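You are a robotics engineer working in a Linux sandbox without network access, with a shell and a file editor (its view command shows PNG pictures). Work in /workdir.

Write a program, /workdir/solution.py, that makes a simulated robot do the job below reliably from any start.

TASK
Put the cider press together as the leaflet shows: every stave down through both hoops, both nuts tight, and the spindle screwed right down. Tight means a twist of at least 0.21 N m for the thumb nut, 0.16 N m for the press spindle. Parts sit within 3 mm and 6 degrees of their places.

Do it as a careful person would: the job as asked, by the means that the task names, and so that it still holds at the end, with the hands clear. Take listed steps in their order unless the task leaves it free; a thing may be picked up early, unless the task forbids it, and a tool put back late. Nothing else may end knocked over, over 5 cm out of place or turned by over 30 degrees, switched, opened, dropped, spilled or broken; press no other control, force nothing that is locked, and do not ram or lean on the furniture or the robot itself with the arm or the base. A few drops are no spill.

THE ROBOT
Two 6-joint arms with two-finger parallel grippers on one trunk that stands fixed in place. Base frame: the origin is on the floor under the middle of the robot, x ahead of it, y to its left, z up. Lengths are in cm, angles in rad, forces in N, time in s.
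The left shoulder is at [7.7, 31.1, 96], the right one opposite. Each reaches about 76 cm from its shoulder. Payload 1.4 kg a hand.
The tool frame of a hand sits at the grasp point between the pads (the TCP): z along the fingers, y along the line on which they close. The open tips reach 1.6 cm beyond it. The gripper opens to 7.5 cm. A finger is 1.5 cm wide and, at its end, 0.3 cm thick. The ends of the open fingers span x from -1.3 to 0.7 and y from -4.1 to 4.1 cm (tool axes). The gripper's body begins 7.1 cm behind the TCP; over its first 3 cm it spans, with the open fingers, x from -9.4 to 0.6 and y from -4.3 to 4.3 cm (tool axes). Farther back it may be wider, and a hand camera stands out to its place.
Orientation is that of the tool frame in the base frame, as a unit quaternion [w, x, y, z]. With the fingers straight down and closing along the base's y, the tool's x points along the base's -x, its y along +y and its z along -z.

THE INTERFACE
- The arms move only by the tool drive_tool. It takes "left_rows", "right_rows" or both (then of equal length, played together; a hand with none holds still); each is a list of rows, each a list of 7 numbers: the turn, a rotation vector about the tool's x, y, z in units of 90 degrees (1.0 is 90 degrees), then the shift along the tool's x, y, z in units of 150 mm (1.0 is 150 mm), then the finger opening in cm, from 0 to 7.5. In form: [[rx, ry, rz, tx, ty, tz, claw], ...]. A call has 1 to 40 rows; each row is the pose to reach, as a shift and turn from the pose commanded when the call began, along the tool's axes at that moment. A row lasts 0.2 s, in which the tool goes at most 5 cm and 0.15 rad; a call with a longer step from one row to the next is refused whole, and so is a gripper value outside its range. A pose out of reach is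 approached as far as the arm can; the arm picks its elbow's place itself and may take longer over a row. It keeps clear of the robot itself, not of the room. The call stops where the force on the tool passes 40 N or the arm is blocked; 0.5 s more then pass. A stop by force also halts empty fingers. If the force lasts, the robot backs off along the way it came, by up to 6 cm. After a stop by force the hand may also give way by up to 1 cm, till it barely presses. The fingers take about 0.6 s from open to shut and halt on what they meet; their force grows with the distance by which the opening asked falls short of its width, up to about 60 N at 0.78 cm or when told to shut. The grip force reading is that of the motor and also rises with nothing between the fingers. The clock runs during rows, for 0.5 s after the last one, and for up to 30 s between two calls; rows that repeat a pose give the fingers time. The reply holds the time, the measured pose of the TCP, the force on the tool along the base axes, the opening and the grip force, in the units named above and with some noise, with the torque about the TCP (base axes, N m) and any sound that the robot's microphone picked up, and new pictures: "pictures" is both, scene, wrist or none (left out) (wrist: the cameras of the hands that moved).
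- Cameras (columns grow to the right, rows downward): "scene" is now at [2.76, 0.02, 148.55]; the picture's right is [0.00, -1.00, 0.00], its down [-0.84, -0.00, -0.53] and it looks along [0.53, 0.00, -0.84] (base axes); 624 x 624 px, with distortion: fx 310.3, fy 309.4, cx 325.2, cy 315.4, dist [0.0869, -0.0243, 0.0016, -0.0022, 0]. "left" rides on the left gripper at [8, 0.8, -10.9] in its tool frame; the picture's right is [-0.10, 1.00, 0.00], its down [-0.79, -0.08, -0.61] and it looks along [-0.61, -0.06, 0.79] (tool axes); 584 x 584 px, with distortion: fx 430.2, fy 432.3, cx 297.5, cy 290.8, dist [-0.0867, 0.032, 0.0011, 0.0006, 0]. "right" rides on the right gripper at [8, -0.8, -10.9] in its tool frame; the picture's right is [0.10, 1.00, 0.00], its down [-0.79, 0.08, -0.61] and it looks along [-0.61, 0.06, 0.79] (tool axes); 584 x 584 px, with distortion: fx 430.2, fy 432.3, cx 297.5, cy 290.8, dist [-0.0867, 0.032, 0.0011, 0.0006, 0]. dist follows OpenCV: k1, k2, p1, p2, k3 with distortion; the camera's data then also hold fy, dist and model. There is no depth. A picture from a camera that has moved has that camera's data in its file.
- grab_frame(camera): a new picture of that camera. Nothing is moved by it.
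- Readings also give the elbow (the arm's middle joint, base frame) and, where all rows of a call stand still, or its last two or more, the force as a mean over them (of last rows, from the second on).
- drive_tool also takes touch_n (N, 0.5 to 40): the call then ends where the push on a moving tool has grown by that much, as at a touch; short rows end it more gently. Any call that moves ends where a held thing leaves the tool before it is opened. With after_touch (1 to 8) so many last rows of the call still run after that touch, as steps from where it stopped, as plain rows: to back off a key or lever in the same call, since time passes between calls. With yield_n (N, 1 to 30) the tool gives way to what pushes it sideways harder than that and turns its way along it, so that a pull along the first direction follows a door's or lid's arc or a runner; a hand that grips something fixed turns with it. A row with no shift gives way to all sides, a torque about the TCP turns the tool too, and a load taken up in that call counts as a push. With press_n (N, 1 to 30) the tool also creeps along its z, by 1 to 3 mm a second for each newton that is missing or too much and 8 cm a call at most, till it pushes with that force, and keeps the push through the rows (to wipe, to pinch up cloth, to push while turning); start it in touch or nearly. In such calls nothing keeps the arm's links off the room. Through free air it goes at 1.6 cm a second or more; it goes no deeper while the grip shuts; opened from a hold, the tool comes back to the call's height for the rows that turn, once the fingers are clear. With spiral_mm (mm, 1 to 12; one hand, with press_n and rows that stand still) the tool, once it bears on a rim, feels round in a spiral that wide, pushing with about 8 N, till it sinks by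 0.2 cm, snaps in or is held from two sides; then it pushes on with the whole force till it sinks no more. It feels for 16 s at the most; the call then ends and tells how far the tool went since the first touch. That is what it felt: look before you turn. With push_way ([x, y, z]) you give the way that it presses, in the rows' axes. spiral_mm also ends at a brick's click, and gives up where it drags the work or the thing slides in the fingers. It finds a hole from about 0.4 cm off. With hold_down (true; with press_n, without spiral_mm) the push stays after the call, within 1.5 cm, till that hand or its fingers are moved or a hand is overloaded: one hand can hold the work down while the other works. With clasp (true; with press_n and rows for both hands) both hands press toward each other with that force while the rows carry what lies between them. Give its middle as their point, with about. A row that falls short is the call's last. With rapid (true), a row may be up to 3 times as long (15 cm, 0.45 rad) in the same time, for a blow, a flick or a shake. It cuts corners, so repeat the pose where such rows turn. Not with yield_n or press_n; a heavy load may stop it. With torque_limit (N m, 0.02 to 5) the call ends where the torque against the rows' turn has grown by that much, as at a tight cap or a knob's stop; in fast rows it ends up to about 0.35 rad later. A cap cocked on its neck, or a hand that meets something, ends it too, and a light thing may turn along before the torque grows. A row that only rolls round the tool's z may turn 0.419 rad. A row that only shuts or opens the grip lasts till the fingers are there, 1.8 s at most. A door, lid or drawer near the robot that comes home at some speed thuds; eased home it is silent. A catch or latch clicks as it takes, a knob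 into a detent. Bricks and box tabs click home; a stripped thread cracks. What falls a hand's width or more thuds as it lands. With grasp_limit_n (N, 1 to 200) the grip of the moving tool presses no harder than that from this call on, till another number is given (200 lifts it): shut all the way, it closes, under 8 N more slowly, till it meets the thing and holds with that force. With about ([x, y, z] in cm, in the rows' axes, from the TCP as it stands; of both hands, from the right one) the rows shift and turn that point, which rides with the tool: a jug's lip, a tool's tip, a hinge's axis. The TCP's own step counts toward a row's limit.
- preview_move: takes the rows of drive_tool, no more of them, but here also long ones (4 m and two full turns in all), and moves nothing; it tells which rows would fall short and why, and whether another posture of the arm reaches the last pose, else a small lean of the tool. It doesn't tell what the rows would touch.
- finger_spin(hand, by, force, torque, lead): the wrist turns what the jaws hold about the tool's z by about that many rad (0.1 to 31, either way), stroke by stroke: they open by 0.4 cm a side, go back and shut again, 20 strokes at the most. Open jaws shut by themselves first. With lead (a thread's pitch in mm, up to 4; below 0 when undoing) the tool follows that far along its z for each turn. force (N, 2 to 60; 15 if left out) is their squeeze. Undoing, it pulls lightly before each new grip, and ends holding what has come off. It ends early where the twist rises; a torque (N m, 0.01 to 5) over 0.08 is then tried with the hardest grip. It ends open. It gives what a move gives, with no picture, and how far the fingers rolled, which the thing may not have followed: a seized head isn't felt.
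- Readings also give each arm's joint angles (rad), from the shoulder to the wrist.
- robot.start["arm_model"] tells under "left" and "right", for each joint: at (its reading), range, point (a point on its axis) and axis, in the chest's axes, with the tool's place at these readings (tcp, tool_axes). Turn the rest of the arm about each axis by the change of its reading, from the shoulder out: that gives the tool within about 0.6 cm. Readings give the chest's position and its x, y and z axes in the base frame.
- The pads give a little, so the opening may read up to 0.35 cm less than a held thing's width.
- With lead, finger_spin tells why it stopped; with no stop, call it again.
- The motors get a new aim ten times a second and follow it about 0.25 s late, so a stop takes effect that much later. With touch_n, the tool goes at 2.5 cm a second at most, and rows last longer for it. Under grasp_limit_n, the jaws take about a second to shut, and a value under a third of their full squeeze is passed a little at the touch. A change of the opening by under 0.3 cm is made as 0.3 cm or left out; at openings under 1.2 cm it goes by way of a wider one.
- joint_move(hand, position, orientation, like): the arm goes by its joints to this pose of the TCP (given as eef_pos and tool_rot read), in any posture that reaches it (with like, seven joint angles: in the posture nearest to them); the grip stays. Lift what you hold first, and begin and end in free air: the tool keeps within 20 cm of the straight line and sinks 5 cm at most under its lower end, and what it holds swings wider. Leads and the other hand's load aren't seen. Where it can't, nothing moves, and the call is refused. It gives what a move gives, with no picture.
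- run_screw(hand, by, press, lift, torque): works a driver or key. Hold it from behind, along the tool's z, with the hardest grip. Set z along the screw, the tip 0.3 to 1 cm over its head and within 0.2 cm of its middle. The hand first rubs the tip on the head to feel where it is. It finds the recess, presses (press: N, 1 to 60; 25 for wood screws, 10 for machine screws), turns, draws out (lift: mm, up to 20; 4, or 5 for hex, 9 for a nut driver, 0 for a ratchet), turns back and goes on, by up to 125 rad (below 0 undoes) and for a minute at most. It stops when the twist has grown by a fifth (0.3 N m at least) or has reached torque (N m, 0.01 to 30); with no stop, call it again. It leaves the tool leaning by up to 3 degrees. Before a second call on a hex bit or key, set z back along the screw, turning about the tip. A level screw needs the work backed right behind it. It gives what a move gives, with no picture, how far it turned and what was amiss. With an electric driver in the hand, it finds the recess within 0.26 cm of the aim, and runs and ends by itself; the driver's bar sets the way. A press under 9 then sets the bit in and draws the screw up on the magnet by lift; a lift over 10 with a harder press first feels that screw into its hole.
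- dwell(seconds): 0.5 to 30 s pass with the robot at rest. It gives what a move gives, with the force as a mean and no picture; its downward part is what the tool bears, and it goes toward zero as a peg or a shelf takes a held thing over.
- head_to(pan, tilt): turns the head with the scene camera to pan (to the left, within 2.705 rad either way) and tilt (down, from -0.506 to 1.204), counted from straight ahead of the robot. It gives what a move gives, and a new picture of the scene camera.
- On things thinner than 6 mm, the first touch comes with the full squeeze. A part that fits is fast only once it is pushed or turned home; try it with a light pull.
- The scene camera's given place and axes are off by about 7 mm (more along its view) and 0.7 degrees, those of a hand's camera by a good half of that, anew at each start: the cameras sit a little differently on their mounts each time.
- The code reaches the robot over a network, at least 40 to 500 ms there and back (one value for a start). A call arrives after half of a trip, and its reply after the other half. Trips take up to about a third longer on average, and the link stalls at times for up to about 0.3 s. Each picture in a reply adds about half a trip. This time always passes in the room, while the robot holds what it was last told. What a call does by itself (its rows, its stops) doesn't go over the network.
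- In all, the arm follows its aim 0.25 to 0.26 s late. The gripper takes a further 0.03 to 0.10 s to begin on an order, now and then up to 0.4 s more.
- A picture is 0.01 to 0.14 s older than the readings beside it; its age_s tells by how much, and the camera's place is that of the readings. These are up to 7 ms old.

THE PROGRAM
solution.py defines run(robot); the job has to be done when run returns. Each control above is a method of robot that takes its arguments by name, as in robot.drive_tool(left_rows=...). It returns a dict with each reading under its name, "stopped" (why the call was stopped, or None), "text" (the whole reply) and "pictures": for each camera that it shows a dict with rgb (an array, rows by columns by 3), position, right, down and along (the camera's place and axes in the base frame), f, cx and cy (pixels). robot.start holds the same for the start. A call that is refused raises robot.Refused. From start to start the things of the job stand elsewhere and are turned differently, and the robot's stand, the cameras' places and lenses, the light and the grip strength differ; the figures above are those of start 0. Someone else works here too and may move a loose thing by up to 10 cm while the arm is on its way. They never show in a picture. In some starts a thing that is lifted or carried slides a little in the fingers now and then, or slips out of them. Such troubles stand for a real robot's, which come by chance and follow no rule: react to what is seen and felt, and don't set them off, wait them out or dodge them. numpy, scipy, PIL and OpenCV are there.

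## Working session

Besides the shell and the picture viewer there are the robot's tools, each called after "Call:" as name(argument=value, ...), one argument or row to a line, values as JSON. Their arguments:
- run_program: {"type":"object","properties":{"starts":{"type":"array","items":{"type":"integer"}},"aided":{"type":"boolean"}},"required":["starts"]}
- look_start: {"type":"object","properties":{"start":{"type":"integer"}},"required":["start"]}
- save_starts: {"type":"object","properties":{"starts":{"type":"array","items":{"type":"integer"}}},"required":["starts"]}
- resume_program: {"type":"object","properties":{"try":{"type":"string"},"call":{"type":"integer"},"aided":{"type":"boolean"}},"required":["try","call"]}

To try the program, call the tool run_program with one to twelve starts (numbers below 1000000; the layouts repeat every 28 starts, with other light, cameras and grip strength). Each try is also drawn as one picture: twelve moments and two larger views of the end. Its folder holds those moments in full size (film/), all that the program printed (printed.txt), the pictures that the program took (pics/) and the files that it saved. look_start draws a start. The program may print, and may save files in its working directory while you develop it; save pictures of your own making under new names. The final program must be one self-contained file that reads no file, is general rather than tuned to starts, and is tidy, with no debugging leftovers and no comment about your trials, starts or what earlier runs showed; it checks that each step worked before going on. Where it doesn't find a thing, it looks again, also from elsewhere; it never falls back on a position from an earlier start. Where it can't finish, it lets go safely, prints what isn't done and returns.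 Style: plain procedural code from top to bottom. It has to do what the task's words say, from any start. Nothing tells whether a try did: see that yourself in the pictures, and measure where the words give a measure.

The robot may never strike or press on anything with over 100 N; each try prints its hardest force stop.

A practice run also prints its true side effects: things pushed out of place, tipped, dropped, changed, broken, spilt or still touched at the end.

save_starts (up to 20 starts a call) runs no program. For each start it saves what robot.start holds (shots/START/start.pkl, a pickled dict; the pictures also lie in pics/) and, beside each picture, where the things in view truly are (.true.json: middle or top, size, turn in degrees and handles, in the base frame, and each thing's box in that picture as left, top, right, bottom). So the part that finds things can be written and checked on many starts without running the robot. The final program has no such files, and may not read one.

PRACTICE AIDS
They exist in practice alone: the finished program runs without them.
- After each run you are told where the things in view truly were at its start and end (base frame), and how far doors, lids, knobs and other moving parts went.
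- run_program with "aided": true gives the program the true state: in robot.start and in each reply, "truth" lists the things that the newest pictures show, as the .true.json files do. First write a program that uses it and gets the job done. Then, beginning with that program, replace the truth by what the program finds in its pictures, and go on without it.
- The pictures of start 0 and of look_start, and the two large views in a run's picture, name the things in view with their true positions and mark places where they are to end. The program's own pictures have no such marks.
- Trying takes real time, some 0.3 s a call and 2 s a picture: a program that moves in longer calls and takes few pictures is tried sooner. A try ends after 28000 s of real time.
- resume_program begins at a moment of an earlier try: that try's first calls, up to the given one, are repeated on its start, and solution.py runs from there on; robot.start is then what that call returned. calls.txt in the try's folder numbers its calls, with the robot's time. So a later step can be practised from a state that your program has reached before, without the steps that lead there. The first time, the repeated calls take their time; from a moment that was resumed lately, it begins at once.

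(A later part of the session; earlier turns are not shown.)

```bash
cd /workdir && cat p/07b_look.py p/08_work.py p/09_screw.py
```

```text
# ---------------------------------------------------------------- looking round

def lookouts(hand, point, distances):
    """Tool poses from which a hand's camera sees a point, just below the fingertips."""
    towards, tilt, far = grid(heading(point - SHOULDER[hand]) + np.linspace(-1.6, 1.6, 13), np.arange(.1, 1.25, .22), distances)
    R = leaning(towards, tilt)
    return pose(R, point - far[:, None] * (R @ [-.31, 0, .95]) - R @ MOUNT[hand][:3, 3])


def shown(hand, T, points, bodies):
    """The share of some points that a hand's camera sees past bodies, with the tool at T."""
    C = T @ MOUNT[hand]
    xy = flat(C, points)
    depth = cast(stage(C, bodies + hand_bodies(hand, T)), xy)[0]
    return np.mean((depth > (points - C[:3, 3]) @ C[:3, 2] - .5) & (np.abs(xy) < .6).all(1))


def look_at(points, distances, hands=HANDS, unlike=()):
    """Takes a picture of some points from well above the table, with the empty hand that sees them best, or returns None.

    It is taken from another side than the pictures unlike.
    """
    centre, room, bodies, options = points.mean(0), obstacles(), bodies_of(others_than([])), []
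    for hand in hands:
        poses = lookouts(hand, centre, distances)
        poses = poses[ease(hand, poses) > .08]
        balls, radii = arm_balls(hand, poses, 7.5)
        poses = poses[((balls[..., 2] - radii).min(-1) > TABLE + 13) & (clearance(hand, poses, 7.5, room) > 2.9)]
        sight = centre - (poses @ MOUNT[hand])[:, :3, 3]
        worth = -.02 * norm(sight) - np.abs(unit(sight)[:, 2] + .75) + RANDOM.uniform(0, .3, len(poses))
        for cam in unlike:
            worth += 1.5 * np.minimum(norm(unit(sight) - unit(centre - cam['T'][:3, 3])), .7)
        options += [(worth[i] + shown(hand, poses[i], points, bodies), hand, poses[i]) for i in np.argsort(-worth)[:15] if not held(hand)]
    for _, hand, T in sorted(options, key=lambda option: -option[0])[:4]:
        if travel(hand, T, 7.5):
            return review(snap(hand))
    return None


def watch(hand, points, way):
    """Brings a hand to where its camera sees points from another side than the other hand, which will take the poses way."""
    centre, worker = points.mean(0), OTHER[hand]
    poses = np.concatenate([tool(hand)[None], lookouts(hand, centre, [21, 26, 32])])
    sight = centre - (poses @ MOUNT[hand])[:, :3, 3]
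    theirs = unit(centre - (way[0] @ MOUNT[worker])[:3, 3])
    worth = np.minimum(norm(np.cross(unit(sight), theirs)), .9) - .015 * norm(sight) - .8 * np.abs(unit(sight)[:, 2] + .55)
    worth[0] += .2
    good = np.flatnonzero(ease(hand, poses) > .06)
    good = good[clearance(hand, poses[good], width(hand), obstacles(), partner=as_partner(worker, way)) > 2]
    good = good[np.argsort(-worth[good])[:25]]
    bodies = hand_bodies(worker, way[0])
    seen = np.array([shown(hand, poses[i], points, bodies) for i in good])
    for i in good[seen > .3][np.argsort(-(worth[good] + seen)[seen > .3])[:3]]:
        if i == 0 or travel(hand, poses[i], ask=False):
            return True
    return False


def around(point, size):
    return point + np.r_[np.eye(3), -np.eye(3)] * size


def scan(towards):
    """Turns the head, and returns its picture."""
    reply = NOW['robot'].head_to(pan=float(np.clip(towards, -2, 2)), tilt=.95)
    take_readings(reply)
    return camera('scene', reply['pictures']['scene'])


def inspect(point, distances):
    """Searches a place from two sides for what is lost."""
    cams = []
    for _ in range(2):
        cams += filter(None, [look_at(around(point, [8, 8, 0]), distances, unlike=cams)])
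    for thing in lost_things() if cams else []:
        spot(thing, cams, True)


def sift(cam, any_way):
    """Searches a picture for what is lost. A part that may have fallen is then made sure of from two more sides."""
    for thing in lost_things() if cam else []:
        if thing['lost'] and spot(thing, [cam], any_way) and any_way and thing['kind'] in MASS:
            lose(thing)
            inspect(pivot(thing), [28, 35, 43])


def search(any_way=True):
    """Looks for what is lost: where it was, then with the head, then with the hands all over the table."""
    T, half = NOW['table']
    for distances in ([30, 38], [24, 34, 46]):
        for thing in lost_things():
            if thing['was'] and thing['lost'] and any_way:
                inspect(pivot(thing), distances)
            elif thing['was'] and thing['lost']:
                sift(look_at(around(pivot(thing), [8, 8, 0]), distances), False)
    for aside in (0, -.6, .6):
        if lost_things():
            park()
            sift(review(scan(heading(T[:3, 3]) + aside)), any_way)
    spots = carried(T, np.transpose(grid([-.75, -.25, .25], np.linspace(-1.1, 1.1, 8), [0])) * np.r_[half, 0])
    for point in sorted(spots, key=from_arms):
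        if lost_things():
            sift(look_at(around(point, [8, 8, 0]), [34, 42, 50]), any_way)
    if any(thing['kind'] in MASS or thing['kind'] in ('pan', 'rack') for thing in lost_things()):
        raise RuntimeError('I cannot find the ' + ', '.join(thing['kind'] for thing in lost_things()))


def survey():
    """Finds the table and everything on it, and learns on the way how the arms and cameras are off."""
    for kind in ('leaflet', 'pan', 'rack'):
        new_thing(kind)
    for x, y in zip(*grid(np.arange(-2, 3) * 4.6, [-2.6, 2.6])):
        new_thing('stave', pose(p=[x, y, .6]), of_kind('rack')[0])
    for kind in ('hoop', 'beam', 'plunger', 'block', 'spindle', 'sleeve', 'sleeve', 'nut', 'nut'):
        new_thing(kind)
    balance(snap('scene'), np.transpose(grid(np.linspace(6, 15, 20), np.linspace(-18, 18, 40), [86])), TRUNK_GREY)
    park()
    for towards in (0, 1, -1):
        if NOW['table'] is None:
            map_table(scan(towards))
    if NOW['table'] is None:
        raise RuntimeError('I cannot find the table')
    for aside in (.7, -.7, 0):
        cam = scan(heading(NOW['table'][0][:3, 3]) + aside)
        map_table(cam)
    sift(cam, False)
    for hand in HANDS:
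        start, cams = MOUNT[hand], []
        for towards in heading(NOW['table'][0][:3, 3] - SHOULDER[hand]) + SIDE[hand] * np.array([.35, -.15, .85, 1.35]):
            T = pose(leaning(towards, .4), SHOULDER[hand] + turn(UP, towards)[:, 0] * 30 + UP * 10)
            travel(hand, T, 7.5)
            balance(snap(hand), CELLS[NOW['green']], TABLE_GREEN)
            cams.append(snap(hand))
            fit_mount(cams, start)
            sift(review(cams[-1]), False)
            if len(cams) % 2 == 0:
                map_table(scan(heading(NOW['table'][0][:3, 3]) + .7 * SIDE[hand]))
    for _ in range(2):
        search(False)
        for thing in others_than([]):
            if not thing['checked'] and not thing['on'] and thing['kind'] != 'leaflet':
                sift(look_at(around(pivot(thing), [4, 4, 0]), [28, 36, 44]), False)
    search(False)


# ---------------------------------------------------------------- taking and fitting parts

def relook(cams, thing, least=.33):
    """Looks at a standing thing again, allowing for ever more that it has moved. If it is not there, it counts as lost."""
    base = base_of(thing)
    for shift, angle, astray, worth in ((.08, .005, 0, least), (.8, .1, 0, .33), (.08, .005, base is not thing, .42)):
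        if see_anew(cams, [(base, spread(shift, angle, 0, 0)), (thing, astray * spread(.6, .1))], [([thing], worth), (with_riders(base), .33)]):
            return True
    lose(thing if fits(with_riders(base), .3) else base)
    return False


def grasp(thing, plan):
    """Grips a thing where it stands, and tells whether that worked."""
    hand, grip = plan['hand'], plan['grip']
    planned, openings = thing['T'], np.minimum(plan['across'] + np.arange(JAW_GAP, 3, .25), 7.5)
    way = np.array([[backed(planned @ grip, back)] * len(openings) for back in (0, 1, 2, 4, APPROACH)])
    opening = openings[(np.minimum(clearance(hand, way, openings, obstacles()), 1.2).mean(0) + .02 * openings).argmax()]
    if not travel(hand, way[-1, 0], opening, then=way[:1, 0]):
        return False
    for back, step in ((3., 1.), (0., .6)):
        # A stave stands out little against the others in the rack.
        if not relook([snap(hand)], thing, .18 if base_of(thing)['kind'] == 'rack' else .33):
            return False
        moved = twist_to(planned, thing['T'])
        if norm(moved[:3]) > .6 or norm(moved[3:]) > .1:
            return False
        # The beam's bush is so low that the fingertips have to bear on the beam.
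        goal = raised(thing['T'] @ grip, -.4 * (thing['kind'] == 'beam' and plan['across'] < 3))
        if stopped := glide(hand, backed(goal, back), step):
            break
    trace('at grip', thing['kind'], twist_to(goal, tool(hand)), NOW['reply'][hand + '_wrist_force'])
    if not stopped:
        set_jaws(hand, 0., grasp_limit_n=200)
    trace('width', width(hand), plan['across'], opening, NOW['reply'][hand + '_grip_force'])
    if stopped or abs(width(hand) + .1 - plan['across']) > .45:
        set_jaws(hand, opening)
        withdraw(hand)
        doubt(base_of(thing), spread(.5, .05, 0, 0))
        lose(thing)
        return False
    return True


def take(thing, plan):
    """Grips a part and lifts it. Tells whether that worked."""
    if not grasp(thing, plan):
        return False
    hand, grip = plan['hand'], plan['grip']
    lift, off = lift_for(thing), twist_to(np.eye(4), inv(tool(hand)) @ thing['T'] @ grip) * [1, 0, 1, 0, 1, 0]
    settle_thing(thing, twisted(np.eye(4), off) @ inv(grip), spread(.12, .025), hand=hand)
    thing.update(seat=None, across=width(hand) + .1)
    set_load(hand, MASS[thing['kind']])
    glide(hand, raised(aimed(hand), lift), 1.)
    return True


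def let_go(hand, T, cov, on=None):
    """Opens the hand, believing its load to come to rest at T, and draws back."""
    thing, opening = held(hand), width(hand) + .8
    set_jaws(hand, opening)
    settle_thing(thing, T, cov, on)
    set_load(hand, 0.)
    withdraw(hand)


def misfit(thing, seat):
    """How far a part is from its seat: sideways (at its fitting points), in height, and in tilt."""
    D = inv(seat_pose(seat)) @ where(thing)
    points = np.array([[-ROD, 0, 0], [ROD, 0, 0]]) if thing['kind'] in ('hoop', 'beam') else np.zeros((1, 3))
    D = D @ TURNED_OVER[thing['kind']] if D[2, 2] < 0 and thing['kind'] in TURNED_OVER else D
    there = carried(D, points)
    return norm(there[:, None, :2] - points[:, :2]).min(1).max(), there[:, 2].max(), np.arccos(min(D[2, 2], 1))


def see_held(hand, eyes, at_press):
    """Measures where a hand's load is, against the press or against whatever else shows. Tells whether it was seen."""
    thing, pan, cams = held(hand), of_kind('pan')[0], [snap(eye) for eye in eyes]
    for slip, angle, shift in ((.08, .015, .03), (.6, .15, .5), (1.2, .4, .1), (.3, .1, 1.5)):
        doubts = [(thing, np.diag([slip, .03, slip, angle / 3, angle, angle / 3]) ** 2), (pan, spread(shift, shift / 10, 0, 0) * at_press)]
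        if see_anew(cams, doubts, [([thing], .33)] + [(press(), .33)] * at_press, [] if at_press else others_than([])):
            return True
    if at_press and not fits(press(), .33):
        lose(pan)
    return False


def feasible(hand, poses):
    """Tells whether a hand can take poses and open a little there."""
    return ease(hand, poses).min(0) > 0 and clearance(hand, poses, width(hand) + .6, obstacles()).min(0) > -.05


def fit_in(thing, plan, seat):
    """Lowers a held part to its seat, checking by sight that it goes in. Tells whether it is there, still held."""
    hand, kind = plan['hand'], thing['kind']
    way_round, entry = inv(seat_pose(seat)) @ plan['goal'], ENTRY[kind]

    def above(height):
        return raised(seat_pose(seat) @ way_round, height) @ inv(thing['T'])

    heights = np.array([entry + 1, CLEAR[kind] + 1.5, entry / 2, plan['drop']])
    way = above(heights)
    if not travel(hand, way[1], then=way):
        return False
    mouths = [[-ROD, 0, 0], [ROD, 0, 0]] if kind in ('hoop', 'beam') else [[0, 0, 0]]
    marks = carried(raised(seat_pose(seat), entry + 5.6 * (kind == 'hoop')), mouths)
    eyes = [hand] + [OTHER[hand]] * watch(OTHER[hand], np.vstack([around(mark, 1) for mark in marks]), way)
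    if not see_held(hand, eyes, True):
        return False
    for _ in range(5):
        if not feasible(hand, above(heights)):
            trace('not feasible', kind)
            return False
        glide(hand, above(entry + .7), 1.)
        if not see_held(hand, eyes, True):
            return False
        trace('over', kind, misfit(thing, seat))
        for _ in range(3):
            glide(hand, above(entry + .35), .2)
            trace('near', kind, misfit(thing, seat))
            if misfit(thing, seat)[0] < .13:
                break
            glide(hand, above(entry + 1.), .4)
        depth = min(entry - plan['drop'], 1.)
        stopped = glide(hand, above(entry - min(depth + .15, 1.)), .15)
        trace('felt', kind, misfit(thing, seat), NOW['reply'][hand + '_wrist_force'])
        COV[AT[hand][WANDER], AT[hand][WANDER]] += np.repeat([.2, .006], 3) ** 2
        seen = see_held(hand, eyes, True)
        trace('in', kind, misfit(thing, seat), seen)
        if seen and not stopped and misfit(thing, seat)[1] < entry - .55 * depth:
            stopped = glide(hand, above(plan['drop'] + .1), .5)
            trace('down', kind, misfit(thing, seat), NOW['reply'][hand + '_wrist_force'])
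            if not stopped and misfit(thing, seat)[1] < plan['drop'] + .55:
                return True
        glide(hand, raised(aimed(hand), entry + 1 - misfit(thing, seat)[1]), .5)
        fade(hand, 0.)
    return False


def set_down(thing, goal):
    """Puts a held part on the table, and tells whether it has left the hand."""
    hand = thing['hand']
    if travel(hand, raised(goal, 2.5) @ inv(thing['T']), then=[goal @ inv(thing['T'])]):
        see_held(hand, [hand], False)
        if feasible(hand, raised(goal, np.array([0, 2.])) @ inv(thing['T'])):
            glide(hand, goal @ inv(thing['T']), .5)
            let_go(hand, goal, spread(.25, .04, 0, 0))
            relook([snap(hand)], thing)
    return not held(hand)


def put_aside(thing):
    """Empties a hand on to a free place on the table."""
    hand = thing['hand']
    for way in RESTS[thing['kind']]:
        goals = np.array([alike(thing['kind'], T) for T in free_places(thing, way, 150)]).reshape(-1, 4, 4)
        tools = raised(goals @ inv(thing['T']), np.array([[0], [2.5]]))
        good = np.flatnonzero(ease(hand, tools).min(0, initial=9) > .1)[:300]
        good = good[clearance(hand, tools[0, good], width(hand) + 1, obstacles()) > .3]
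        for i in good[np.argsort(norm(tools[0, good, :3, 3] - tool(hand)[:3, 3]))[:3]]:
            if set_down(thing, goals[i]):
                return
    raise RuntimeError('there is no place to put the ' + thing['kind'] + ' down')


def relay(thing, plan):
    """Moves a part to another place on the table."""
    trace('RELAY', thing['kind'], plan['hand'], plan['worth'], thing['T'][:3, 3], plan['goal'][:3, 3])
    try:
        if take(thing, plan) and not set_down(thing, plan['goal']):
            put_aside(thing)
    except InterruptedError as mishap:
        print('Looking again:', mishap)


def fetch(thing, plan):
    """Hooks a fingertip into a part that is too far away to be gripped, and draws it nearer."""
    hand, planned = plan['hand'], thing['T']
    trace('FETCH', thing['kind'], hand, plan['worth'], plan['way'])
    if travel(hand, raised(planned @ plan['over'], 2.), 1.5) and relook([snap(hand)], thing) and norm(twist_to(planned, thing['T'])[:3]) < .6:
        set_jaws(hand, 0., grasp_limit_n=LIGHT_GRIP)
        glide(hand, raised(thing['T'] @ plan['over'], -.6), .5, free=False)
        glide(hand, shifted(aimed(hand), plan['way']), .5, free=False)
        glide(hand, raised(aimed(hand), 2.5), .5)
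        settle_thing(thing, shifted(thing['T'], plan['way']), spread(1., .2, 0, 0))
        set_jaws(hand, 5.)
        relook([snap(hand)], thing)


def lasso(thing):
    """Lowers the hoop frame round a small part that is too far away to be gripped, and pulls that part nearer."""
    hoop = of_kind('hoop')[0]
    plan = lasso_plan(hoop, thing, pick_options(hoop, hoop['T'], ANY_GRIPS))
    trace('LASSO', thing['kind'], plan and (plan['hand'], plan['worth']))
    if not plan:
        possible = lasso_plan(hoop, thing, [(hand, *ANY_GRIPS['hoop'][:2], -ANY_GRIPS['hoop'][2]) for hand in HANDS])
        if plan := possible and relay_plan(hoop, lambda T: lasso_plan(hoop, thing, pick_options(hoop, T, ANY_GRIPS)), [0 * EX]):
            relay(hoop, plan)
        return
    hand, planned = plan['hand'], thing['T']
    if not take(hoop, plan):
        return
    way = raised(plan['goal'], np.array([plan['rise'], 0])) @ inv(hoop['T'])
    if travel(hand, way[0], then=way) and see_held(hand, [hand], False) and relook([snap(hand)], thing):
        goal = shifted(plan['goal'], twist_to(planned, thing['T'])[:3])
        if norm(twist_to(goal, plan['goal'])) < 1 and not glide(hand, goal @ inv(hoop['T']), .5):
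            glide(hand, shifted(aimed(hand), plan['way']), .5, free=False)
            glide(hand, shifted(aimed(hand), -unit(plan['way'])), .5)
            glide(hand, raised(aimed(hand), plan['rise']), .6)
            settle_thing(thing, shifted(thing['T'], plan['way'] - .7 * unit(plan['way'])), spread(1., .01, 0))
            relook([snap(hand)], thing)
    put_aside(hoop)


def seated(thing, seat):
    """Tells whether a part is in its seat, or on the start of its thread."""
    aside, high, tilt = misfit(thing, seat)
    return aside < .35 and high < THREAD_TOP.get(thing['kind'], 0) + .35 and tilt < .1


def seat_part(thing, plan, seat):
    """Takes a part to its seat, lets go, and looks where it has come to rest."""
    hand, kind = plan['hand'], thing['kind']
    trace('PLAN', kind, hand, plan['worth'], plan['across'], plan['drop'], np.degrees(np.arccos(-(plan['goal'] @ plan['grip'])[2, 2])))
    way_round = inv(seat_pose(seat)) @ plan['goal']
    try:
        if take(thing, plan) and fit_in(thing, plan, seat):
            let_go(hand, raised(seat_pose(seat) @ way_round, THREAD_TOP.get(kind, 0.)), spread(.08, .01, .5, .03), seat['on'])
            relook([snap(eye) for eye in HANDS], thing)
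            trace('SEATED', kind, not thing['lost'] and seated(thing, seat), misfit(thing, seat))
        elif held(hand):
            put_aside(thing)
    except InterruptedError as mishap:
        print('Looking again:', mishap)


def loose_parts():
    return [thing for thing in THINGS if thing['kind'] in MASS and not thing['seat'] and base_of(thing)['kind'] != 'rack']


def bring_nearer(loose, seats):
    """Moves one of some parts, none of which can be taken straight to a seat, or else has it looked for afresh."""
    thing = min(loose, key=lambda thing: thing['tries'])
    thing['tries'] += 1
    if thing['tries'] > 9:
        raise RuntimeError('I cannot reach to put in the ' + thing['kind'])
    ways, middle = RESTS[thing['kind']], seat_pose(seats[0])[:3, 3]
    plan = relay_plan(thing, lambda T: next(filter(None, (seat_plan(thing, seat, T) for seat in seats[:2])), None), ways)
    if not plan and not upright(thing['T']):
        plan = relay_plan(thing, lambda T: dict(worth=9) if upright(T) else raising_plan(thing, T), ways)
    if plan := plan or relay_plan(thing, lambda T: dict(worth=.6 - .02 * norm(T[:3, 3] - middle)), ways):
        relay(thing, plan)
    elif blocking := [other for other in loose_parts() if best_pick(thing)[0] < 0 < min(best_pick(thing, [other])[0], best_pick(other)[0])]:
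        if plan := relay_plan(blocking[0], lambda T: dict(worth=.02 * norm(T[:3, 3] - pivot(thing))), RESTS[blocking[0]['kind']]):
            relay(blocking[0], plan)
    elif plan := hook_plan(thing):
        fetch(thing, plan)
    elif not thing['on']:
        lose(thing)


def fill(kind, seats):
    """Puts a part of a kind into each of the seats, in their order where that can be done."""
    for _ in range(2 * len(seats) + 12):
        search()
        for seat in seats:
            for thing in of_kind(kind):
                if not thing['seat'] and seated(thing, seat) and not any(other['seat'] is seat for other in THINGS):
                    settle_thing(thing, thing['T'], spread(.06, .01), seat['on'])
                    thing['seat'] = seat
        free = [seat for seat in seats if not any(thing['seat'] is seat for thing in THINGS)]
        if not free:
            return
        loose = [thing for thing in of_kind(kind) if not thing['seat']]
        loose.sort(key=lambda thing: (base_of(thing)['kind'] == 'rack', from_arms(pivot(thing))))
        loose = [thing for thing in loose if base_of(thing)['kind'] == 'pan'] or loose[:4]
        for seat in free:
            plans = [(plan, thing) for thing in loose if (plan := seat_plan(thing, seat, thing['T']))]
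            if plans:
                plan, thing = max(plans, key=lambda item: item[0]['worth'])
                seat_part(thing, plan, seat)
                thing['tries'] += 1
                break
        else:
            bring_nearer(loose, free)
    raise RuntimeError('the ' + kind + ' does not go in')


# ---------------------------------------------------------------- screwing

# The pitch, the height and width of the wheel, the grip for tightening, and the twist to be read then, friction allowed for.
THREAD = dict(nut=dict(pitch=.125, wheel=1.08, across=3., grip=200, twist=.4),
              spindle=dict(pitch=.3, wheel=SHAFT + .6, across=2 * KNOB, grip=25, twist=.35))
WIDE_GAP = 2.5


def stroke_plan(thing):
    """The hand and lean with the longest stroke round a threaded part: the tool's axes at its middle, and half its angle."""
    thread, room, plans = THREAD[thing['kind']], obstacles([thing]), []
    centre, angles = seat_pose(thing['seat'])[:3, 3] + thread['wheel'] * UP, np.radians(np.arange(-180, 181, 5))
    for hand in HANDS:
        for tilt in np.radians(np.arange(10, 61, 10)):
            R = leaning(heading(centre - SHOULDER[hand]) + angles, tilt)
            poses = raised(backed(pose(R, centre), 1.), np.array([[0], [misfit(thing, thing['seat'])[1] + .4]]))
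            good = ease(hand, poses).min(0) > .06
            good[good] = clearance(hand, poses[:, good], thread['across'] + WIDE_GAP, room).min(0, initial=9) > .2
            q = angles_for(hand, poses[0])
            good[1:] &= np.abs(np.diff(q, axis=0)).max(1) < .2
            for i, j in np.flatnonzero(np.diff(np.r_[0, good, 0])).reshape(-1, 2) - [0, 1]:
                if j > i + 3 and ease(hand, backed(poses[1, (i + j) // 2], 4.)) > .03:
                    half = min(angles[(j - i) // 2] - angles[0], 1.75)
                    plans.append(dict(hand=hand, R=R[(i + j) // 2], half=half, worth=half - .2 * tilt + .3 * min(q[i:j, 2].min(), 1.2)))
    if not plans:
        raise RuntimeError('I cannot reach to turn the ' + thing['kind'])
    return max(plans, key=lambda plan: plan['worth'])


def gauge(hand, thing):
    """Measures how far a threaded part still is above its seat."""
    cam, pan = snap(hand), of_kind('pan')[0]
    for lift in (.12, .5):
        if see_anew([cam], [(thing, spread(.01, .002, lift)), (pan, spread(lift / 2, lift / 20, 0, 0))], [([thing], .3), (press(), .3)]):
            return misfit(thing, thing['seat'])[1]
    withdraw(hand)
    lose(thing if fits(press(), .3) else pan)
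    raise InterruptedError('the ' + thing['kind'] + ' does not show where it should')


def screw(thing, tighten):
    """Runs a threaded part down to its seat, stroke by stroke, and if asked goes on till the twist shows it to be tight."""
    kind, plan = thing['kind'], stroke_plan(thing)
    thread, hand, half = THREAD[kind], plan['hand'], plan['half']
    wide, descent = thread['across'] + WIDE_GAP, thread['pitch'] * half / np.pi
    trace('STROKES', kind, hand, np.degrees(2 * half))

    def poses(angles, heights):
        centre = seat_pose(thing['seat'])[:3, 3] + thread['wheel'] * UP
        return raised(backed(pose(turn(UP, angles) @ plan['R'], centre), 1.), heights)

    def swing(opening, angles, heights, pace, **options):
        way = paced(lambda s: poses(np.interp(s, [0, 1], angles), np.interp(s, [0, 1], heights)), 5, pace)
        NOW['opening'][hand] = opening
        return play({hand: np.concatenate([NOW['command'][hand][None], commands_for(hand, way, .4)])}, opening > 0, rapid=True, **options)

    def twist():
        return NOW['reply'][hand + '_ft_torque'][2]

    high, tight = misfit(thing, thing['seat'])[1], 0
    if not travel(hand, backed(poses(0., high + .2), 4.), wide, then=poses(np.linspace(-half, half, 7), high)):
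        return False
    high = gauge(hand, thing)
    glide(hand, backed(poses(0., high + .2), 3.), 1.)
    high = gauge(hand, thing)
    glide(hand, poses(0., high + .2), .6)
    swing(wide, [0., -half], [high + .2] * 2, .2)
    high, at = gauge(hand, thing), -half
    stiff, done = False, False
    for stroke in range(int(2 * high / descent) + 12):
        swing(wide, [at, half], [high + .2] * 2, .3)
        at = half
        if stroke % 3 == 0 or high < .12 + descent or stiff:
            high = gauge(hand, thing)
            trace('gauge', kind, high)
        down = high < .12 or stiff and high < .3
        done = down and (tight >= 2 or not tighten)
        if done:
            break
        if down:
            while at > .18 - half and tight < 2:
                swing(0., [at, at - .18], [high] * 2, .08, grasp_limit_n=thread['grip'])
                at, tight = at - .18, tight + (twist() > thread['twist'])
                trace('twist', kind, twist(), width(hand))
        else:
            push = .25 * (high > THREAD_TOP[kind] - .08)
            stopped = swing(0., [at, -half], [high - push, high - push - descent], .2, grasp_limit_n=LIGHT_GRIP)
            trace('turn', kind, twist(), width(hand), NOW['reply'][hand + '_wrist_force'])
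            at, stiff = -half, twist() > .17
            if stopped or width(hand) < thread['across'] - .6:
                at = heading((tool(hand)[:3, :3] @ plan['R'].T)[:, 0])
                break
            thing['T'], high = raised(thing['T'], -descent), high - descent
    swing(wide, [at, 0.], [high + .2] * 2, .3)
    withdraw(hand)
    return done


def screw_home(thing, tighten):
    if not thing.get('tight') and not any(screw(thing, tighten) for _ in range(3)):
        raise RuntimeError('the ' + thing['kind'] + ' does not screw down tight')
    thing['tight'] = thing.get('tight') or tighten
```

```bash
cd /workdir && cat p/09b_pan.py p/09c_run.py p/dev.py lib.py ev.sh
```

```text
# ---------------------------------------------------------------- bringing the pan within reach

# Pulled by a rod, the pan swings round a point this far behind that rod.
TRAIL = 23.
FEET = np.transpose(grid([-9.26, 9.26], [-6.25, 6.25], [0]))
ROD_GRIPS = grips([([0, 0, z], ALL_ROUND, .78, .02 * z) for z in (6.5, 8.5, 10.5)], np.arange(52.5, 91, 7.5), -1.4)


def trailed(T, rod, ways):
    """The poses that the pan passes when the rod at x = rod is pulled straight by each of ways."""
    share = np.linspace(0, 1, 7)[1:, None]
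    off = wrapped(heading(rod * T[:3, 0]) - heading(ways))
    turned = 2 * np.arctan(np.tan(off / 2) * np.exp(-share * norm(ways) / TRAIL)) - off
    return shifted(swung(T, carried(T, [rod * EX])[0], turned), share[..., None] * ways)


def awkwardness(T, reaches=()):
    """How hard the work is with the pan at the poses T.

    It should be near both arms, with the rods askew to the nearer one, and clear of an arm that reaches past it.
    """
    rack = of_kind('rack')[0]['T'][:3, 3]
    main = min(HANDS, key=lambda hand: norm(rack - SHOULDER[hand]))
    near, far = ((T[..., :3, 3] - SHOULDER[hand])[..., :2] for hand in (main, OTHER[main]))
    askew = np.abs(wrapped(heading(T[..., :3, 0]) - heading(near), np.pi))
    turned = 14 * np.maximum(askew - 1.08, 0) + 9 * np.maximum(.45 - askew, 0)
    cost = np.maximum(np.abs(norm(near) - 41) - 6, 0) + .35 * np.clip(norm(far) - 52, 0, 18) + turned * np.clip((norm(near) - 42) / 6, 0, 1)
    for points, radii in reaches:
        cost = cost + 8 * np.maximum(2.5 - gaps(carried(inv(T), points), radii, prism_set([(BULK['pan'], np.eye(4))])).min(-1), 0)
    return cost


def pan_gaps(poses, things):
    """The gaps between the pan, at each of some poses, and each of some things."""
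    room, backwards = prism_set([(BULK['pan'][[0, 2]], np.eye(4))]), inv(poses)
    outlines = [np.unique(np.round(carried(thing['T'], SKIN[thing['kind']])[:, :2]), axis=0) for thing in things]
    return np.stack([gaps(carried(backwards, np.insert(xy, 2, TABLE + 2.7, 1)), 0., room, 6.).min(-1) for xy in outlines], -1)


def drag_plan(T, rod, way):
    """The best hand and grip for pulling the pan from T by a rod, or None. Loose parts that are in the way do not count."""
    pan, best = of_kind('pan')[0], None
    grip, across, cost = ROD_GRIPS
    grip, passed = shifted(grip, rod * EX), trailed(T, rod, way[None])[:, 0]
    others = standing([pan] + [thing for thing in THINGS if thing.get('in the way')])
    for hand in HANDS:
        worth = pick_ease(hand, pan, T, T @ grip, across + 1, prism_set(others + [(BULK['pan'], T)]))
        for share, P in zip(np.linspace(0, 1, 7)[1:], passed):
            good = np.flatnonzero(worth > 0)
            tools = shifted(T @ grip[good], share * way)
            room = prism_set(others + [(np.delete(BULK['pan'], 3 + (rod > 0), 0), P)])
            worth[good] = np.minimum(worth[good], np.minimum(ease(hand, np.array([tools, backed(tools, APPROACH)])).min(0) - .05,
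                                                             clearance(hand, tools, 3., room) - .8))
        worth = np.where(worth > 0, worth - cost, -9)
        if worth.max() > (best['worth'] if best else -9):
            best = dict(worth=worth.max(), hand=hand, grip=grip[worth.argmax()], across=.78)
    return best


def plan_drags(price, reaches):
    """The best series of up to three pulls [(rod, way, poses passed)], and the loose parts that would be in their way.

    Each such part adds a price to the awkwardness.
    """
    pan = of_kind('pan')[0]
    things = [thing for thing in others_than([pan]) if not thing['on']]
    fixed = np.array([thing['kind'] not in MASS for thing in things])
    least = np.minimum(np.where(fixed, 2., 3.), pan_gaps(pan['T'], things) - .3)
    towards, far = grid(np.radians(np.arange(0, 360, 15)), [3, 6, 9, 12, 15, 19])
    ways = turn(UP, towards)[:, :, 0] * far[:, None]
    best = awkwardness(pan['T'], reaches), pan['T'], [], np.zeros(len(things), bool)
    series = [best]
    for count in (1, 2, 3):
        longer = []
        for _, T, drags, met in series:
            for rod in (-ROD, ROD):
                poses = trailed(T, rod, ways)
                hit = (pan_gaps(poses, things) < least).any(0) | met
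                footing = inland(carried(poses, FEET)).min((0, 2)) > min(3.5, inland(carried(pan['T'], FEET)).min() - .2)
                cost = awkwardness(poses[-1], reaches) + 1.2 * count + price * hit.sum(1) + .02 * far
                longer += [(cost[i], poses[-1, i], drags + [(rod, ways[i], poses[:, i])], hit[i])
                           for i in np.flatnonzero(footing & ~hit[:, fixed].any(1))]
        series = []
        for item in sorted(longer, key=lambda item: item[0] - price * item[3].sum() / 2)[:300]:
            if len(series) < 8 and all(norm(twist_to(item[1], other[1]) * [1, 1, 0, 0, 0, 10]) > 3 for other in series):
                for thing, met in zip(things, item[3]):
                    thing['in the way'] = met
                if drag_plan(item[2][-2][2][-1] if count > 1 else pan['T'], *item[2][-1][:2]):
                    series.append(item)
        best = min([best] + series, key=lambda item: item[0])
    for thing in things:
        thing['in the way'] = False
    return best[2], [thing for thing, met in zip(things, best[3]) if met]


def drag(rod, way):
    """Pulls the pan by one of its rods, and finds where it has got to."""
    pan = of_kind('pan')[0]
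    plan = drag_plan(pan['T'], rod, way)
    trace('DRAG', rod, way, plan and (plan['hand'], plan['worth']))
    if plan and grasp(pan, plan):
        hand, start = plan['hand'], tool(plan['hand'])
        make_way(OTHER[hand], as_partner(hand, shifted(start, np.outer([0, .5, 1], way))))
        # The hand lifts a little, so that it cannot wedge the pan against the table, and then makes up for its own give.
        if not glide(hand, shifted(aimed(hand), way + .6 * unit(way) + .7 * UP), .8, free=False):
            short = (start - tool(hand))[:3, 3] * [1, 1, 0] + way + .5 * unit(way)
            glide(hand, shifted(aimed(hand), unit(short) * min(norm(short), 2.5)), .5, free=False)
        trace('pulled', NOW['reply'][hand + '_wrist_force'], twist_to(aimed(hand), tool(hand)))
        glide(hand, tool(hand), free=False)
        moved = (tool(hand) - start)[:3, 3] * [1, 1, 0]
        set_jaws(hand, 3.)
        settle_thing(pan, trailed(pan['T'], rod, moved[None])[-1, 0], spread(.8, .08, 0, 0))
        glide(hand, backed(aimed(hand), APPROACH))
        lose(pan)
    search()
    trace('pan at', pan['T'][:3, 3], pan['was'] and twist_to(pan['was'][0], pan['T']), awkwardness(pan['T']))


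def clear_for(drags, in_the_way, seats):
    """Moves the parts that the pan would run into or that the finished press would hide."""
    pan, start = of_kind('pan')[0], of_kind('pan')[0]['T']
    end = drags[-1][2][-1] if drags else start
    for thing in loose_parts():
        pan['T'], NOW['ghosts'] = end, [(BULK['press'], end)] * (thing['kind'] != 'hoop')
        needed = any(thing is other for other in in_the_way) or best_pick(thing)[0] < .08
        NOW['ghosts'] += [(BULK['pan'], T) for _, _, poses in drags for T in poses] + [(BULK['pan'], start)]
        places = free_places(thing, RESTS[thing['kind']][0], 40) if needed else []
        NOW['ghosts'], pan['T'] = [], start
        places, pan['T'] = places if needed and best_pick(thing)[0] > 0 else [], end
        onward = [max((plan['worth'] for seat in seats[thing['kind']] if (plan := seat_plan(thing, seat, T))), default=-1) for T in places]
        pan['T'] = start
        options = pick_options(thing, thing['T'], ANY_GRIPS)
        plans = [(min(plan['worth'], worth), plan) for T, worth in zip(places, onward) if (plan := best_put(thing, options, alike(thing['kind'], T)))]
        trace('clear', thing['kind'], needed, len(places), len(plans))
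        if plans:
            relay(thing, max(plans, key=lambda item: item[0])[1])
            search()
            start = pan['T']


def gather():
    """Pulls in the small parts that are out of reach, while the hoop frame is still free for that."""
    for thing in of_kind('nut') + of_kind('sleeve'):
        for _ in range(4):
            if from_arms(pivot(thing)) > 66 and best_pick(thing, [other for other in THINGS if other is not thing])[0] < .12:
                try:
                    lasso(thing)
                except InterruptedError as mishap:
                    print('Looking again:', mishap)
                search()


def bring_pan(seats):
    """Clears the way and pulls the pan off any part that it hides, and then to where both arms can work on it."""
    pan = of_kind('pan')[0]
    for _ in range(3):
        picks = [best_pick(thing, [pan]) for thing in loose_parts() if best_pick(thing)[0] < 0]
        reaches = [balls for worth, balls in picks if worth > 0]
        drags, in_the_way = plan_drags(1.5, reaches)
        trace('DRAGS', len(reaches), awkwardness(of_kind('pan')[0]['T']), [(rod, way[:2]) for rod, way, _ in drags], drags and awkwardness(drags[-1][2][-1]), [t['kind'] for t in in_the_way])
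        clear_for(drags, in_the_way, seats)
        for _ in range(5):
            drags = plan_drags(99., reaches)[0]
            if not drags:
                break
            drag(*drags[0][:2])
        if not reaches and (awkwardness(pan['T']) < 9 or not in_the_way):
            return


# ---------------------------------------------------------------- the job

def list_seats():
    """The places of the parts, in the leaflet's order."""
    pan, hoop = of_kind('pan')[0], of_kind('hoop')[0]

    def on_pan(z, places=(0,)):
        return [dict(on=pan, T=pose(p=[x, 0, z])) for x in places]

    slots = [dict(on=hoop, T=pose(turn(UP, a + np.pi / 2), turn(UP, a) @ (SLOT * EX))) for a in np.arange(10) * np.pi / 5]
    return dict(hoop=on_pan(FLOOR), stave=slots, plunger=on_pan(FLOOR), sleeve=on_pan(FLOOR + HOOP_TOP, (-ROD, ROD)),
                beam=on_pan(14.8), nut=on_pan(16.68, (-ROD, ROD)), spindle=on_pan(13.55))


def hardest_first(slots):
    """Sorts the slots by how hard each would be to fill between the staves of all the others."""
    stave = min(of_kind('stave'), key=lambda thing: from_arms(pivot(thing)))
    worth = []
    for slot in slots:
        NOW['ghosts'] = [(BULK['stave'], seat_pose(other)) for other in slots if other is not slot]
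        plan = seat_plan(stave, slot, stave['T'])
        worth.append(plan['worth'] if plan else -9)
    NOW['ghosts'] = []
    trace('slots', worth)
    return [slots[i] for i in np.argsort(worth)]


def build(seats):
    """Does, in the leaflet's order, whatever is not done yet."""
    for kind in ('hoop', 'stave', 'plunger', 'sleeve', 'beam', 'nut'):
        fill(kind, hardest_first(seats[kind]) if kind == 'stave' else seats[kind])
        trace_stage(kind, seats)
    # A nut that is tightened alone would tip the hoops, so both are run down first.
    first, second = of_kind('nut')
    screw_home(first, False)
    screw_home(second, True)
    screw_home(first, True)
    trace_stage('tight', seats)
    fill('spindle', seats['spindle'])
    trace_stage('spindle', seats)
    screw_home(of_kind('spindle')[0], True)


def assemble(seats):
    """Sets the table up for the work, unless that has begun, and builds the press."""
    search()
    if not of_kind('hoop')[0]['seat']:
        gather()
        bring_pan(seats)
        gather()
    trace_stage('pan', seats)
    build(seats)
    for hand in HANDS:
        look_at(around(of_kind('pan')[0]['T'][:3, 3] + 11 * UP, 6), [28, 34], [hand])


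def free_hands():
    """Puts down what the hands hold, and takes them clear."""
    NOW['ghosts'] = []
    for hand in HANDS:
        if held(hand):
            put_aside(held(hand))
    park()


def undone():
    """What is still wrong with the press."""
    parts = [thing for thing in THINGS if thing['kind'] in MASS]
    wrong = [thing['kind'] + ' not in place' for thing in parts if thing['lost'] or not thing['seat'] or not seated(thing, thing['seat'])]
    return wrong + [thing['kind'] + ' not tight' for thing in parts if thing['kind'] in THREAD and not thing.get('tight')]


def worked(step, *arguments):
    """Does a step of the job, and tells whether it ran to its end."""
    try:
        step(*arguments)
    except (RuntimeError, InterruptedError, NOW['robot'].Refused) as trouble:
        print('Trouble:', trouble)
        trace_trouble()
        return False
    return True


def run(robot):
    robot = trace_robot(robot)
    begin(robot)
    worked(survey)
    seats = list_seats()
    trace_stage('survey', seats)
    for _ in range(5 if NOW['table'] else 0):
        for thing in THINGS:
            thing['tries'] = 0
        done = worked(assemble, seats) and not undone()
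        if worked(free_hands) and done:
            break
    trace_stage('end', None)
    print('Not done: ' + ', '.join(undone()) if undone() else 'The press is put together.')


import pickle, time, os, sys
np.set_printoptions(precision=2, suppress=True, linewidth=200, formatter={'float': lambda x: '%.2f' % x})
DEV = dict(n=0, t0=time.time(), truth={}, pics=[], save=True, out=open('out.txt', 'a'))
NAMES = {'press pan': 'pan', 'hoop frame': 'hoop', 'stave': 'stave', 'wooden plunger': 'plunger', 'crossbeam': 'beam', 'spacer sleeve': 'sleeve', 'thumb nut': 'nut', 'press spindle': 'spindle'}
MIDDLE = dict(pan=[0, -1.4, 9], hoop=[0, 0, 3.1], stave=[0, 0, 4.5], plunger=[0, 0, 5.25], beam=[0, 0, 1.15], sleeve=[0, 0, 2.8], nut=[0, 0, .8], spindle=[0, 0, 4.05])
def fmt(a):
    if isinstance(a, (float, np.floating)): return '%.2f' % a
    if isinstance(a, (tuple, list)): return '(' + ' '.join(fmt(x) for x in a) + ')'
    return str(a)
def trace(*a):
    print('[%d %.0f]' % (DEV['n'], NOW['reply']['time_s']), *map(fmt, a), file=DEV['out'], flush=True)
def trace_play(commands, reply, stopped, options):
    if stopped: trace('STOP', list(commands), stopped[:150], [reply[h + '_wrist_force'] for h in commands])
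def trace_match(cams, edges, w, shift): DEV['match'] = cams, edges, w, shift
def overlay(cam, edge, w, shift):
    im = cv2.resize(np.clip(cam['rgb'][..., ::-1], 0, 255).astype(np.uint8), None, fx=2, fy=2, interpolation=cv2.INTER_CUBIC)
    for p, wi in zip((edge['uv'] + edge['n'] * shift[:, None] + .5) * 2 - .5, w):
        cv2.circle(im, (int(p[0] * 16), int(p[1] * 16)), 18, (255, 80, 0) if wi > .25 else (0, 255, 255), -1, cv2.LINE_AA, 4)
    return im if cam['name'] == 'scene' else im[::-1, ::-1]
def trace_see(cams, group, points, worth, u):
    DEV['fits'] = DEV.get('fits', 0) + 1
    trace('  see%d' % DEV['fits'], '+'.join(c['name'][0] for c in cams), ' '.join('%s:%d/%.2f' % (t['kind'][:3], n, w) for t, n, w in zip(group, points, worth) if n or t is group[0]), '|u|=%.1f' % norm(u))
    if DEV['save'] and points.sum():
        _, edges, w, shift = DEV['match']; cut = np.cumsum([len(e['uv']) for e in edges])[:-1]
        os.makedirs('o', exist_ok=True)
        cv2.imwrite('o/%03d.jpg' % DEV['fits'], np.hstack([overlay(*a) for a in zip(cams, edges, np.split(w, cut), np.split(shift, cut))]), [cv2.IMWRITE_JPEG_QUALITY, 80])
def truth_of(thing):
    c = carried(where(thing), [MIDDLE.get(thing['kind'], [0, 0, 0])])[0]
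    cand = [t for t in DEV.get('last_truth', []) if NAMES.get(t['name']) == thing['kind']]
    if cand:
        t = min(cand, key=lambda t: norm(np.array(t['centre']) - c)); return np.array(t['centre']) - c, t.get('tilt')
def trace_belief(group):
    t = truth_of(group[0])
    if t and group[0]['kind'] != 'pan':
        p = truth_of(of_kind('pan')[0]); trace('    truth-belief', group[0]['kind'], t[0], 'tilt', t[1], 'pan', p and p[0])
class Spy:
    def __init__(self, robot): self.robot, self.start, self.Refused = robot, robot.start, robot.Refused; DEV['last_truth'] = robot.start.get('truth', [])
    def __getattr__(self, name):
        def call(**k):
            DEV['n'] += 1; r = getattr(self.robot, name)(**k)
            if r.get('truth'): DEV['last_truth'] = r['truth']
            extra = {a: b for a, b in r.items() if 'sound' in a or 'heard' in a or 'micro' in a}
            if extra: trace('SOUND', extra)
            for a in r:
                if a not in DEV.setdefault('keys', set(self.start)): DEV['keys'].add(a); trace('newkey', a, str(r[a])[:80])
            return r
        return call
def snapshot(tag):
    pickle.dump(dict(n=DEV['n'], NOW={k: v for k, v in NOW.items() if k != 'robot'}, STATE=STATE, COV=COV, THINGS=THINGS, MOUNT=MOUNT), open('snap_%s.pkl' % tag, 'wb'))
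    trace('SNAPSHOT', tag, 'call', DEV['n'], 'real %.0f cpu %.0f' % (time.time() - DEV['t0'], time.process_time()))
def restore(robot, path):
    d = widen(pickle.load(open(path, 'rb'))); NOW.update(d['NOW'], robot=robot); STATE[:] = d['STATE']; COV[:] = d['COV']; THINGS[:] = d['THINGS']; MOUNT.update(d['MOUNT']); DEV['n'] = d['n']
def trace_arms():
    for h in HANDS:
        x = STATE[AT[h]]; d = np.degrees
        trace(h, 'base', x[:3], d(x[3:6]), 'zeros', d(x[ZEROS]), 'give', d(x[GIVE]), 'tool', x[TOOL][:3], d(x[TOOL][3:]), 'mount', MOUNT[h][:3, 3])
def trace_spot(kind, T, like, edges, propped, gap, possible):
    DEV.setdefault('spots', []).append((kind, T, like, edges, propped, possible)); trace('    spot', kind, carried(T, [MIDDLE.get(kind, [0, 0, 0])])[0], 'yaw %.0f tilt %.0f' % (np.degrees(heading(T[:3, 0])), np.degrees(np.arccos(np.clip(T[2, 2], -1, 1)))), like, edges, 'P' * propped, gap, '' if possible else 'no')
def trace_views(thing, cams, any_way):
    if any_way and DEV['save']:
        DEV['views'] = DEV.get('views', 0) + 1; trace('  VIEWS', DEV['views'], thing['kind'], [c['name'] for c in cams], [(t['centre'], t.get('tilt')) for t in DEV.get('last_truth', []) if NAMES.get(t['name']) == thing['kind'] and (thing['kind'] != 'stave' or t.get('tilt', 0) > 3)])
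        pickle.dump(dict(cams=[{k: np.clip(v, 0, 255).astype(np.uint8) if k == 'rgb' else v for k, v in c.items() if k not in ('planes', 'looks', 'signs')} for c in cams], index=[t is thing for t in THINGS].index(True), truth=DEV.get('last_truth'),
                         NOW={k: v for k, v in NOW.items() if k not in ('robot', 'reply')}, reply={k: v for k, v in NOW['reply'].items() if k != 'pictures'}, STATE=STATE, COV=COV, THINGS=THINGS, MOUNT=MOUNT), open('views%d.pkl' % DEV['views'], 'wb'))
def trace_robot(robot): return Spy(robot)
def trace_stage(tag, seats):
    NOW['seats'] = seats; snapshot(tag)
    if tag == 'end':
        for t in THINGS:
            if t['seat']: trace('final', t['kind'], misfit(t, t['seat']))
        trace('undone', undone())
def trace_trouble():
    import traceback; trace('TROUBLE', traceback.format_exc())
def resync(robot, path):
    restore(robot, path)
    for t in THINGS: t.setdefault('tries', 0)
    take_readings(robot.start)
    for h in HANDS: NOW['command'][h] = NOW['reading'][h]; NOW['calm'][h] = 0; NOW['opening'][h] = max(width(h), .1); fade(h, 0.)
    return NOW['seats']
def attempt(f):
    try: f()
    except (RuntimeError, InterruptedError) as e: print('Stopped', e); trace_trouble()
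    park(); trace_stage('end', NOW['seats'])
def widen(d):
    """Snapshots of the older, smaller state."""
    if len(d['STATE']) == 64:
        old = np.r_[np.arange(29), 33 + np.arange(29), 66 + np.arange(6 + 6 * 24)]; S, C = np.zeros(len(STATE)), np.zeros(COV.shape)
        S[old[:64]], C[np.ix_(old, old)] = d['STATE'], d['COV']
        for h in HANDS: S[AT[h][MOST]] = np.log(.16); C[AT[h][SHIFT], AT[h][SHIFT]] = .25
        for t in d['THINGS']: t['at'] = t['at'] + 8
        d.update(STATE=S, COV=C)
    return d
# exec this to get the program's functions for offline work
import os, sys, glob
os.makedirs('/workdir/f', exist_ok=True); os.chdir('/workdir/f')
exec(''.join(open(f).read() for f in sorted(glob.glob('/workdir/p/0*.py'))) + open('/workdir/p/dev.py').read() + open('/workdir/map.py').read())
DEV.update(out=sys.stdout, save=False); NOW['gains'] = dict.fromkeys(AT, 1.)
def load_views(path):
    d = widen(pickle.load(open(path, 'rb'))); NOW.update(d['NOW'], reply=d['reply']); STATE[:] = d['STATE']; COV[:] = d['COV']; THINGS[:] = d['THINGS']; MOUNT.update(d['MOUNT']); DEV['last_truth'] = d['truth']
    cams = []
    for c in d['cams']:
        rgb = c['rgb'].astype(np.float32); planes = np.dstack([rgb.mean(2), rgb[..., 0] - rgb[..., 1], rgb[..., 2] - rgb[..., 1]])
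        c = dict(c, rgb=rgb, planes=cv2.GaussianBlur(planes, (0, 0), .7)); T, blind = c['T'], c['blind']
        global camera_pose
        keep = camera_pose; camera_pose = lambda cam: T; add_colours(c); camera_pose = keep; c['blind'] = blind; cams.append(c)
    return THINGS[d['index']], cams
def load_snap(path):
    d = widen(pickle.load(open(path, 'rb'))); NOW.update(d['NOW']); STATE[:] = d['STATE']; COV[:] = d['COV']; THINGS[:] = d['THINGS']; MOUNT.update(d['MOUNT'])
    return d.get('seats') or NOW.get('seats')
#!/bin/bash
# ev.sh run : the main events of a run
grep -E "SNAPSHOT|SLIPPED|RELAY|FETCH|LASSO|STOP|refuted|TROUBLE|not feasible|SEATED.*False|DRAG |VIEWS|SOUND" /workdir/runs/$1/out.txt | awk '{k=$3; if(k==p && (k=="STOP"||k=="VIEWS")){n++; if(n>1) next} else {if(n>1) print "   ... " n-1 " more"; n=0} p=k; print}' | cut -c1-${2:-150}
```

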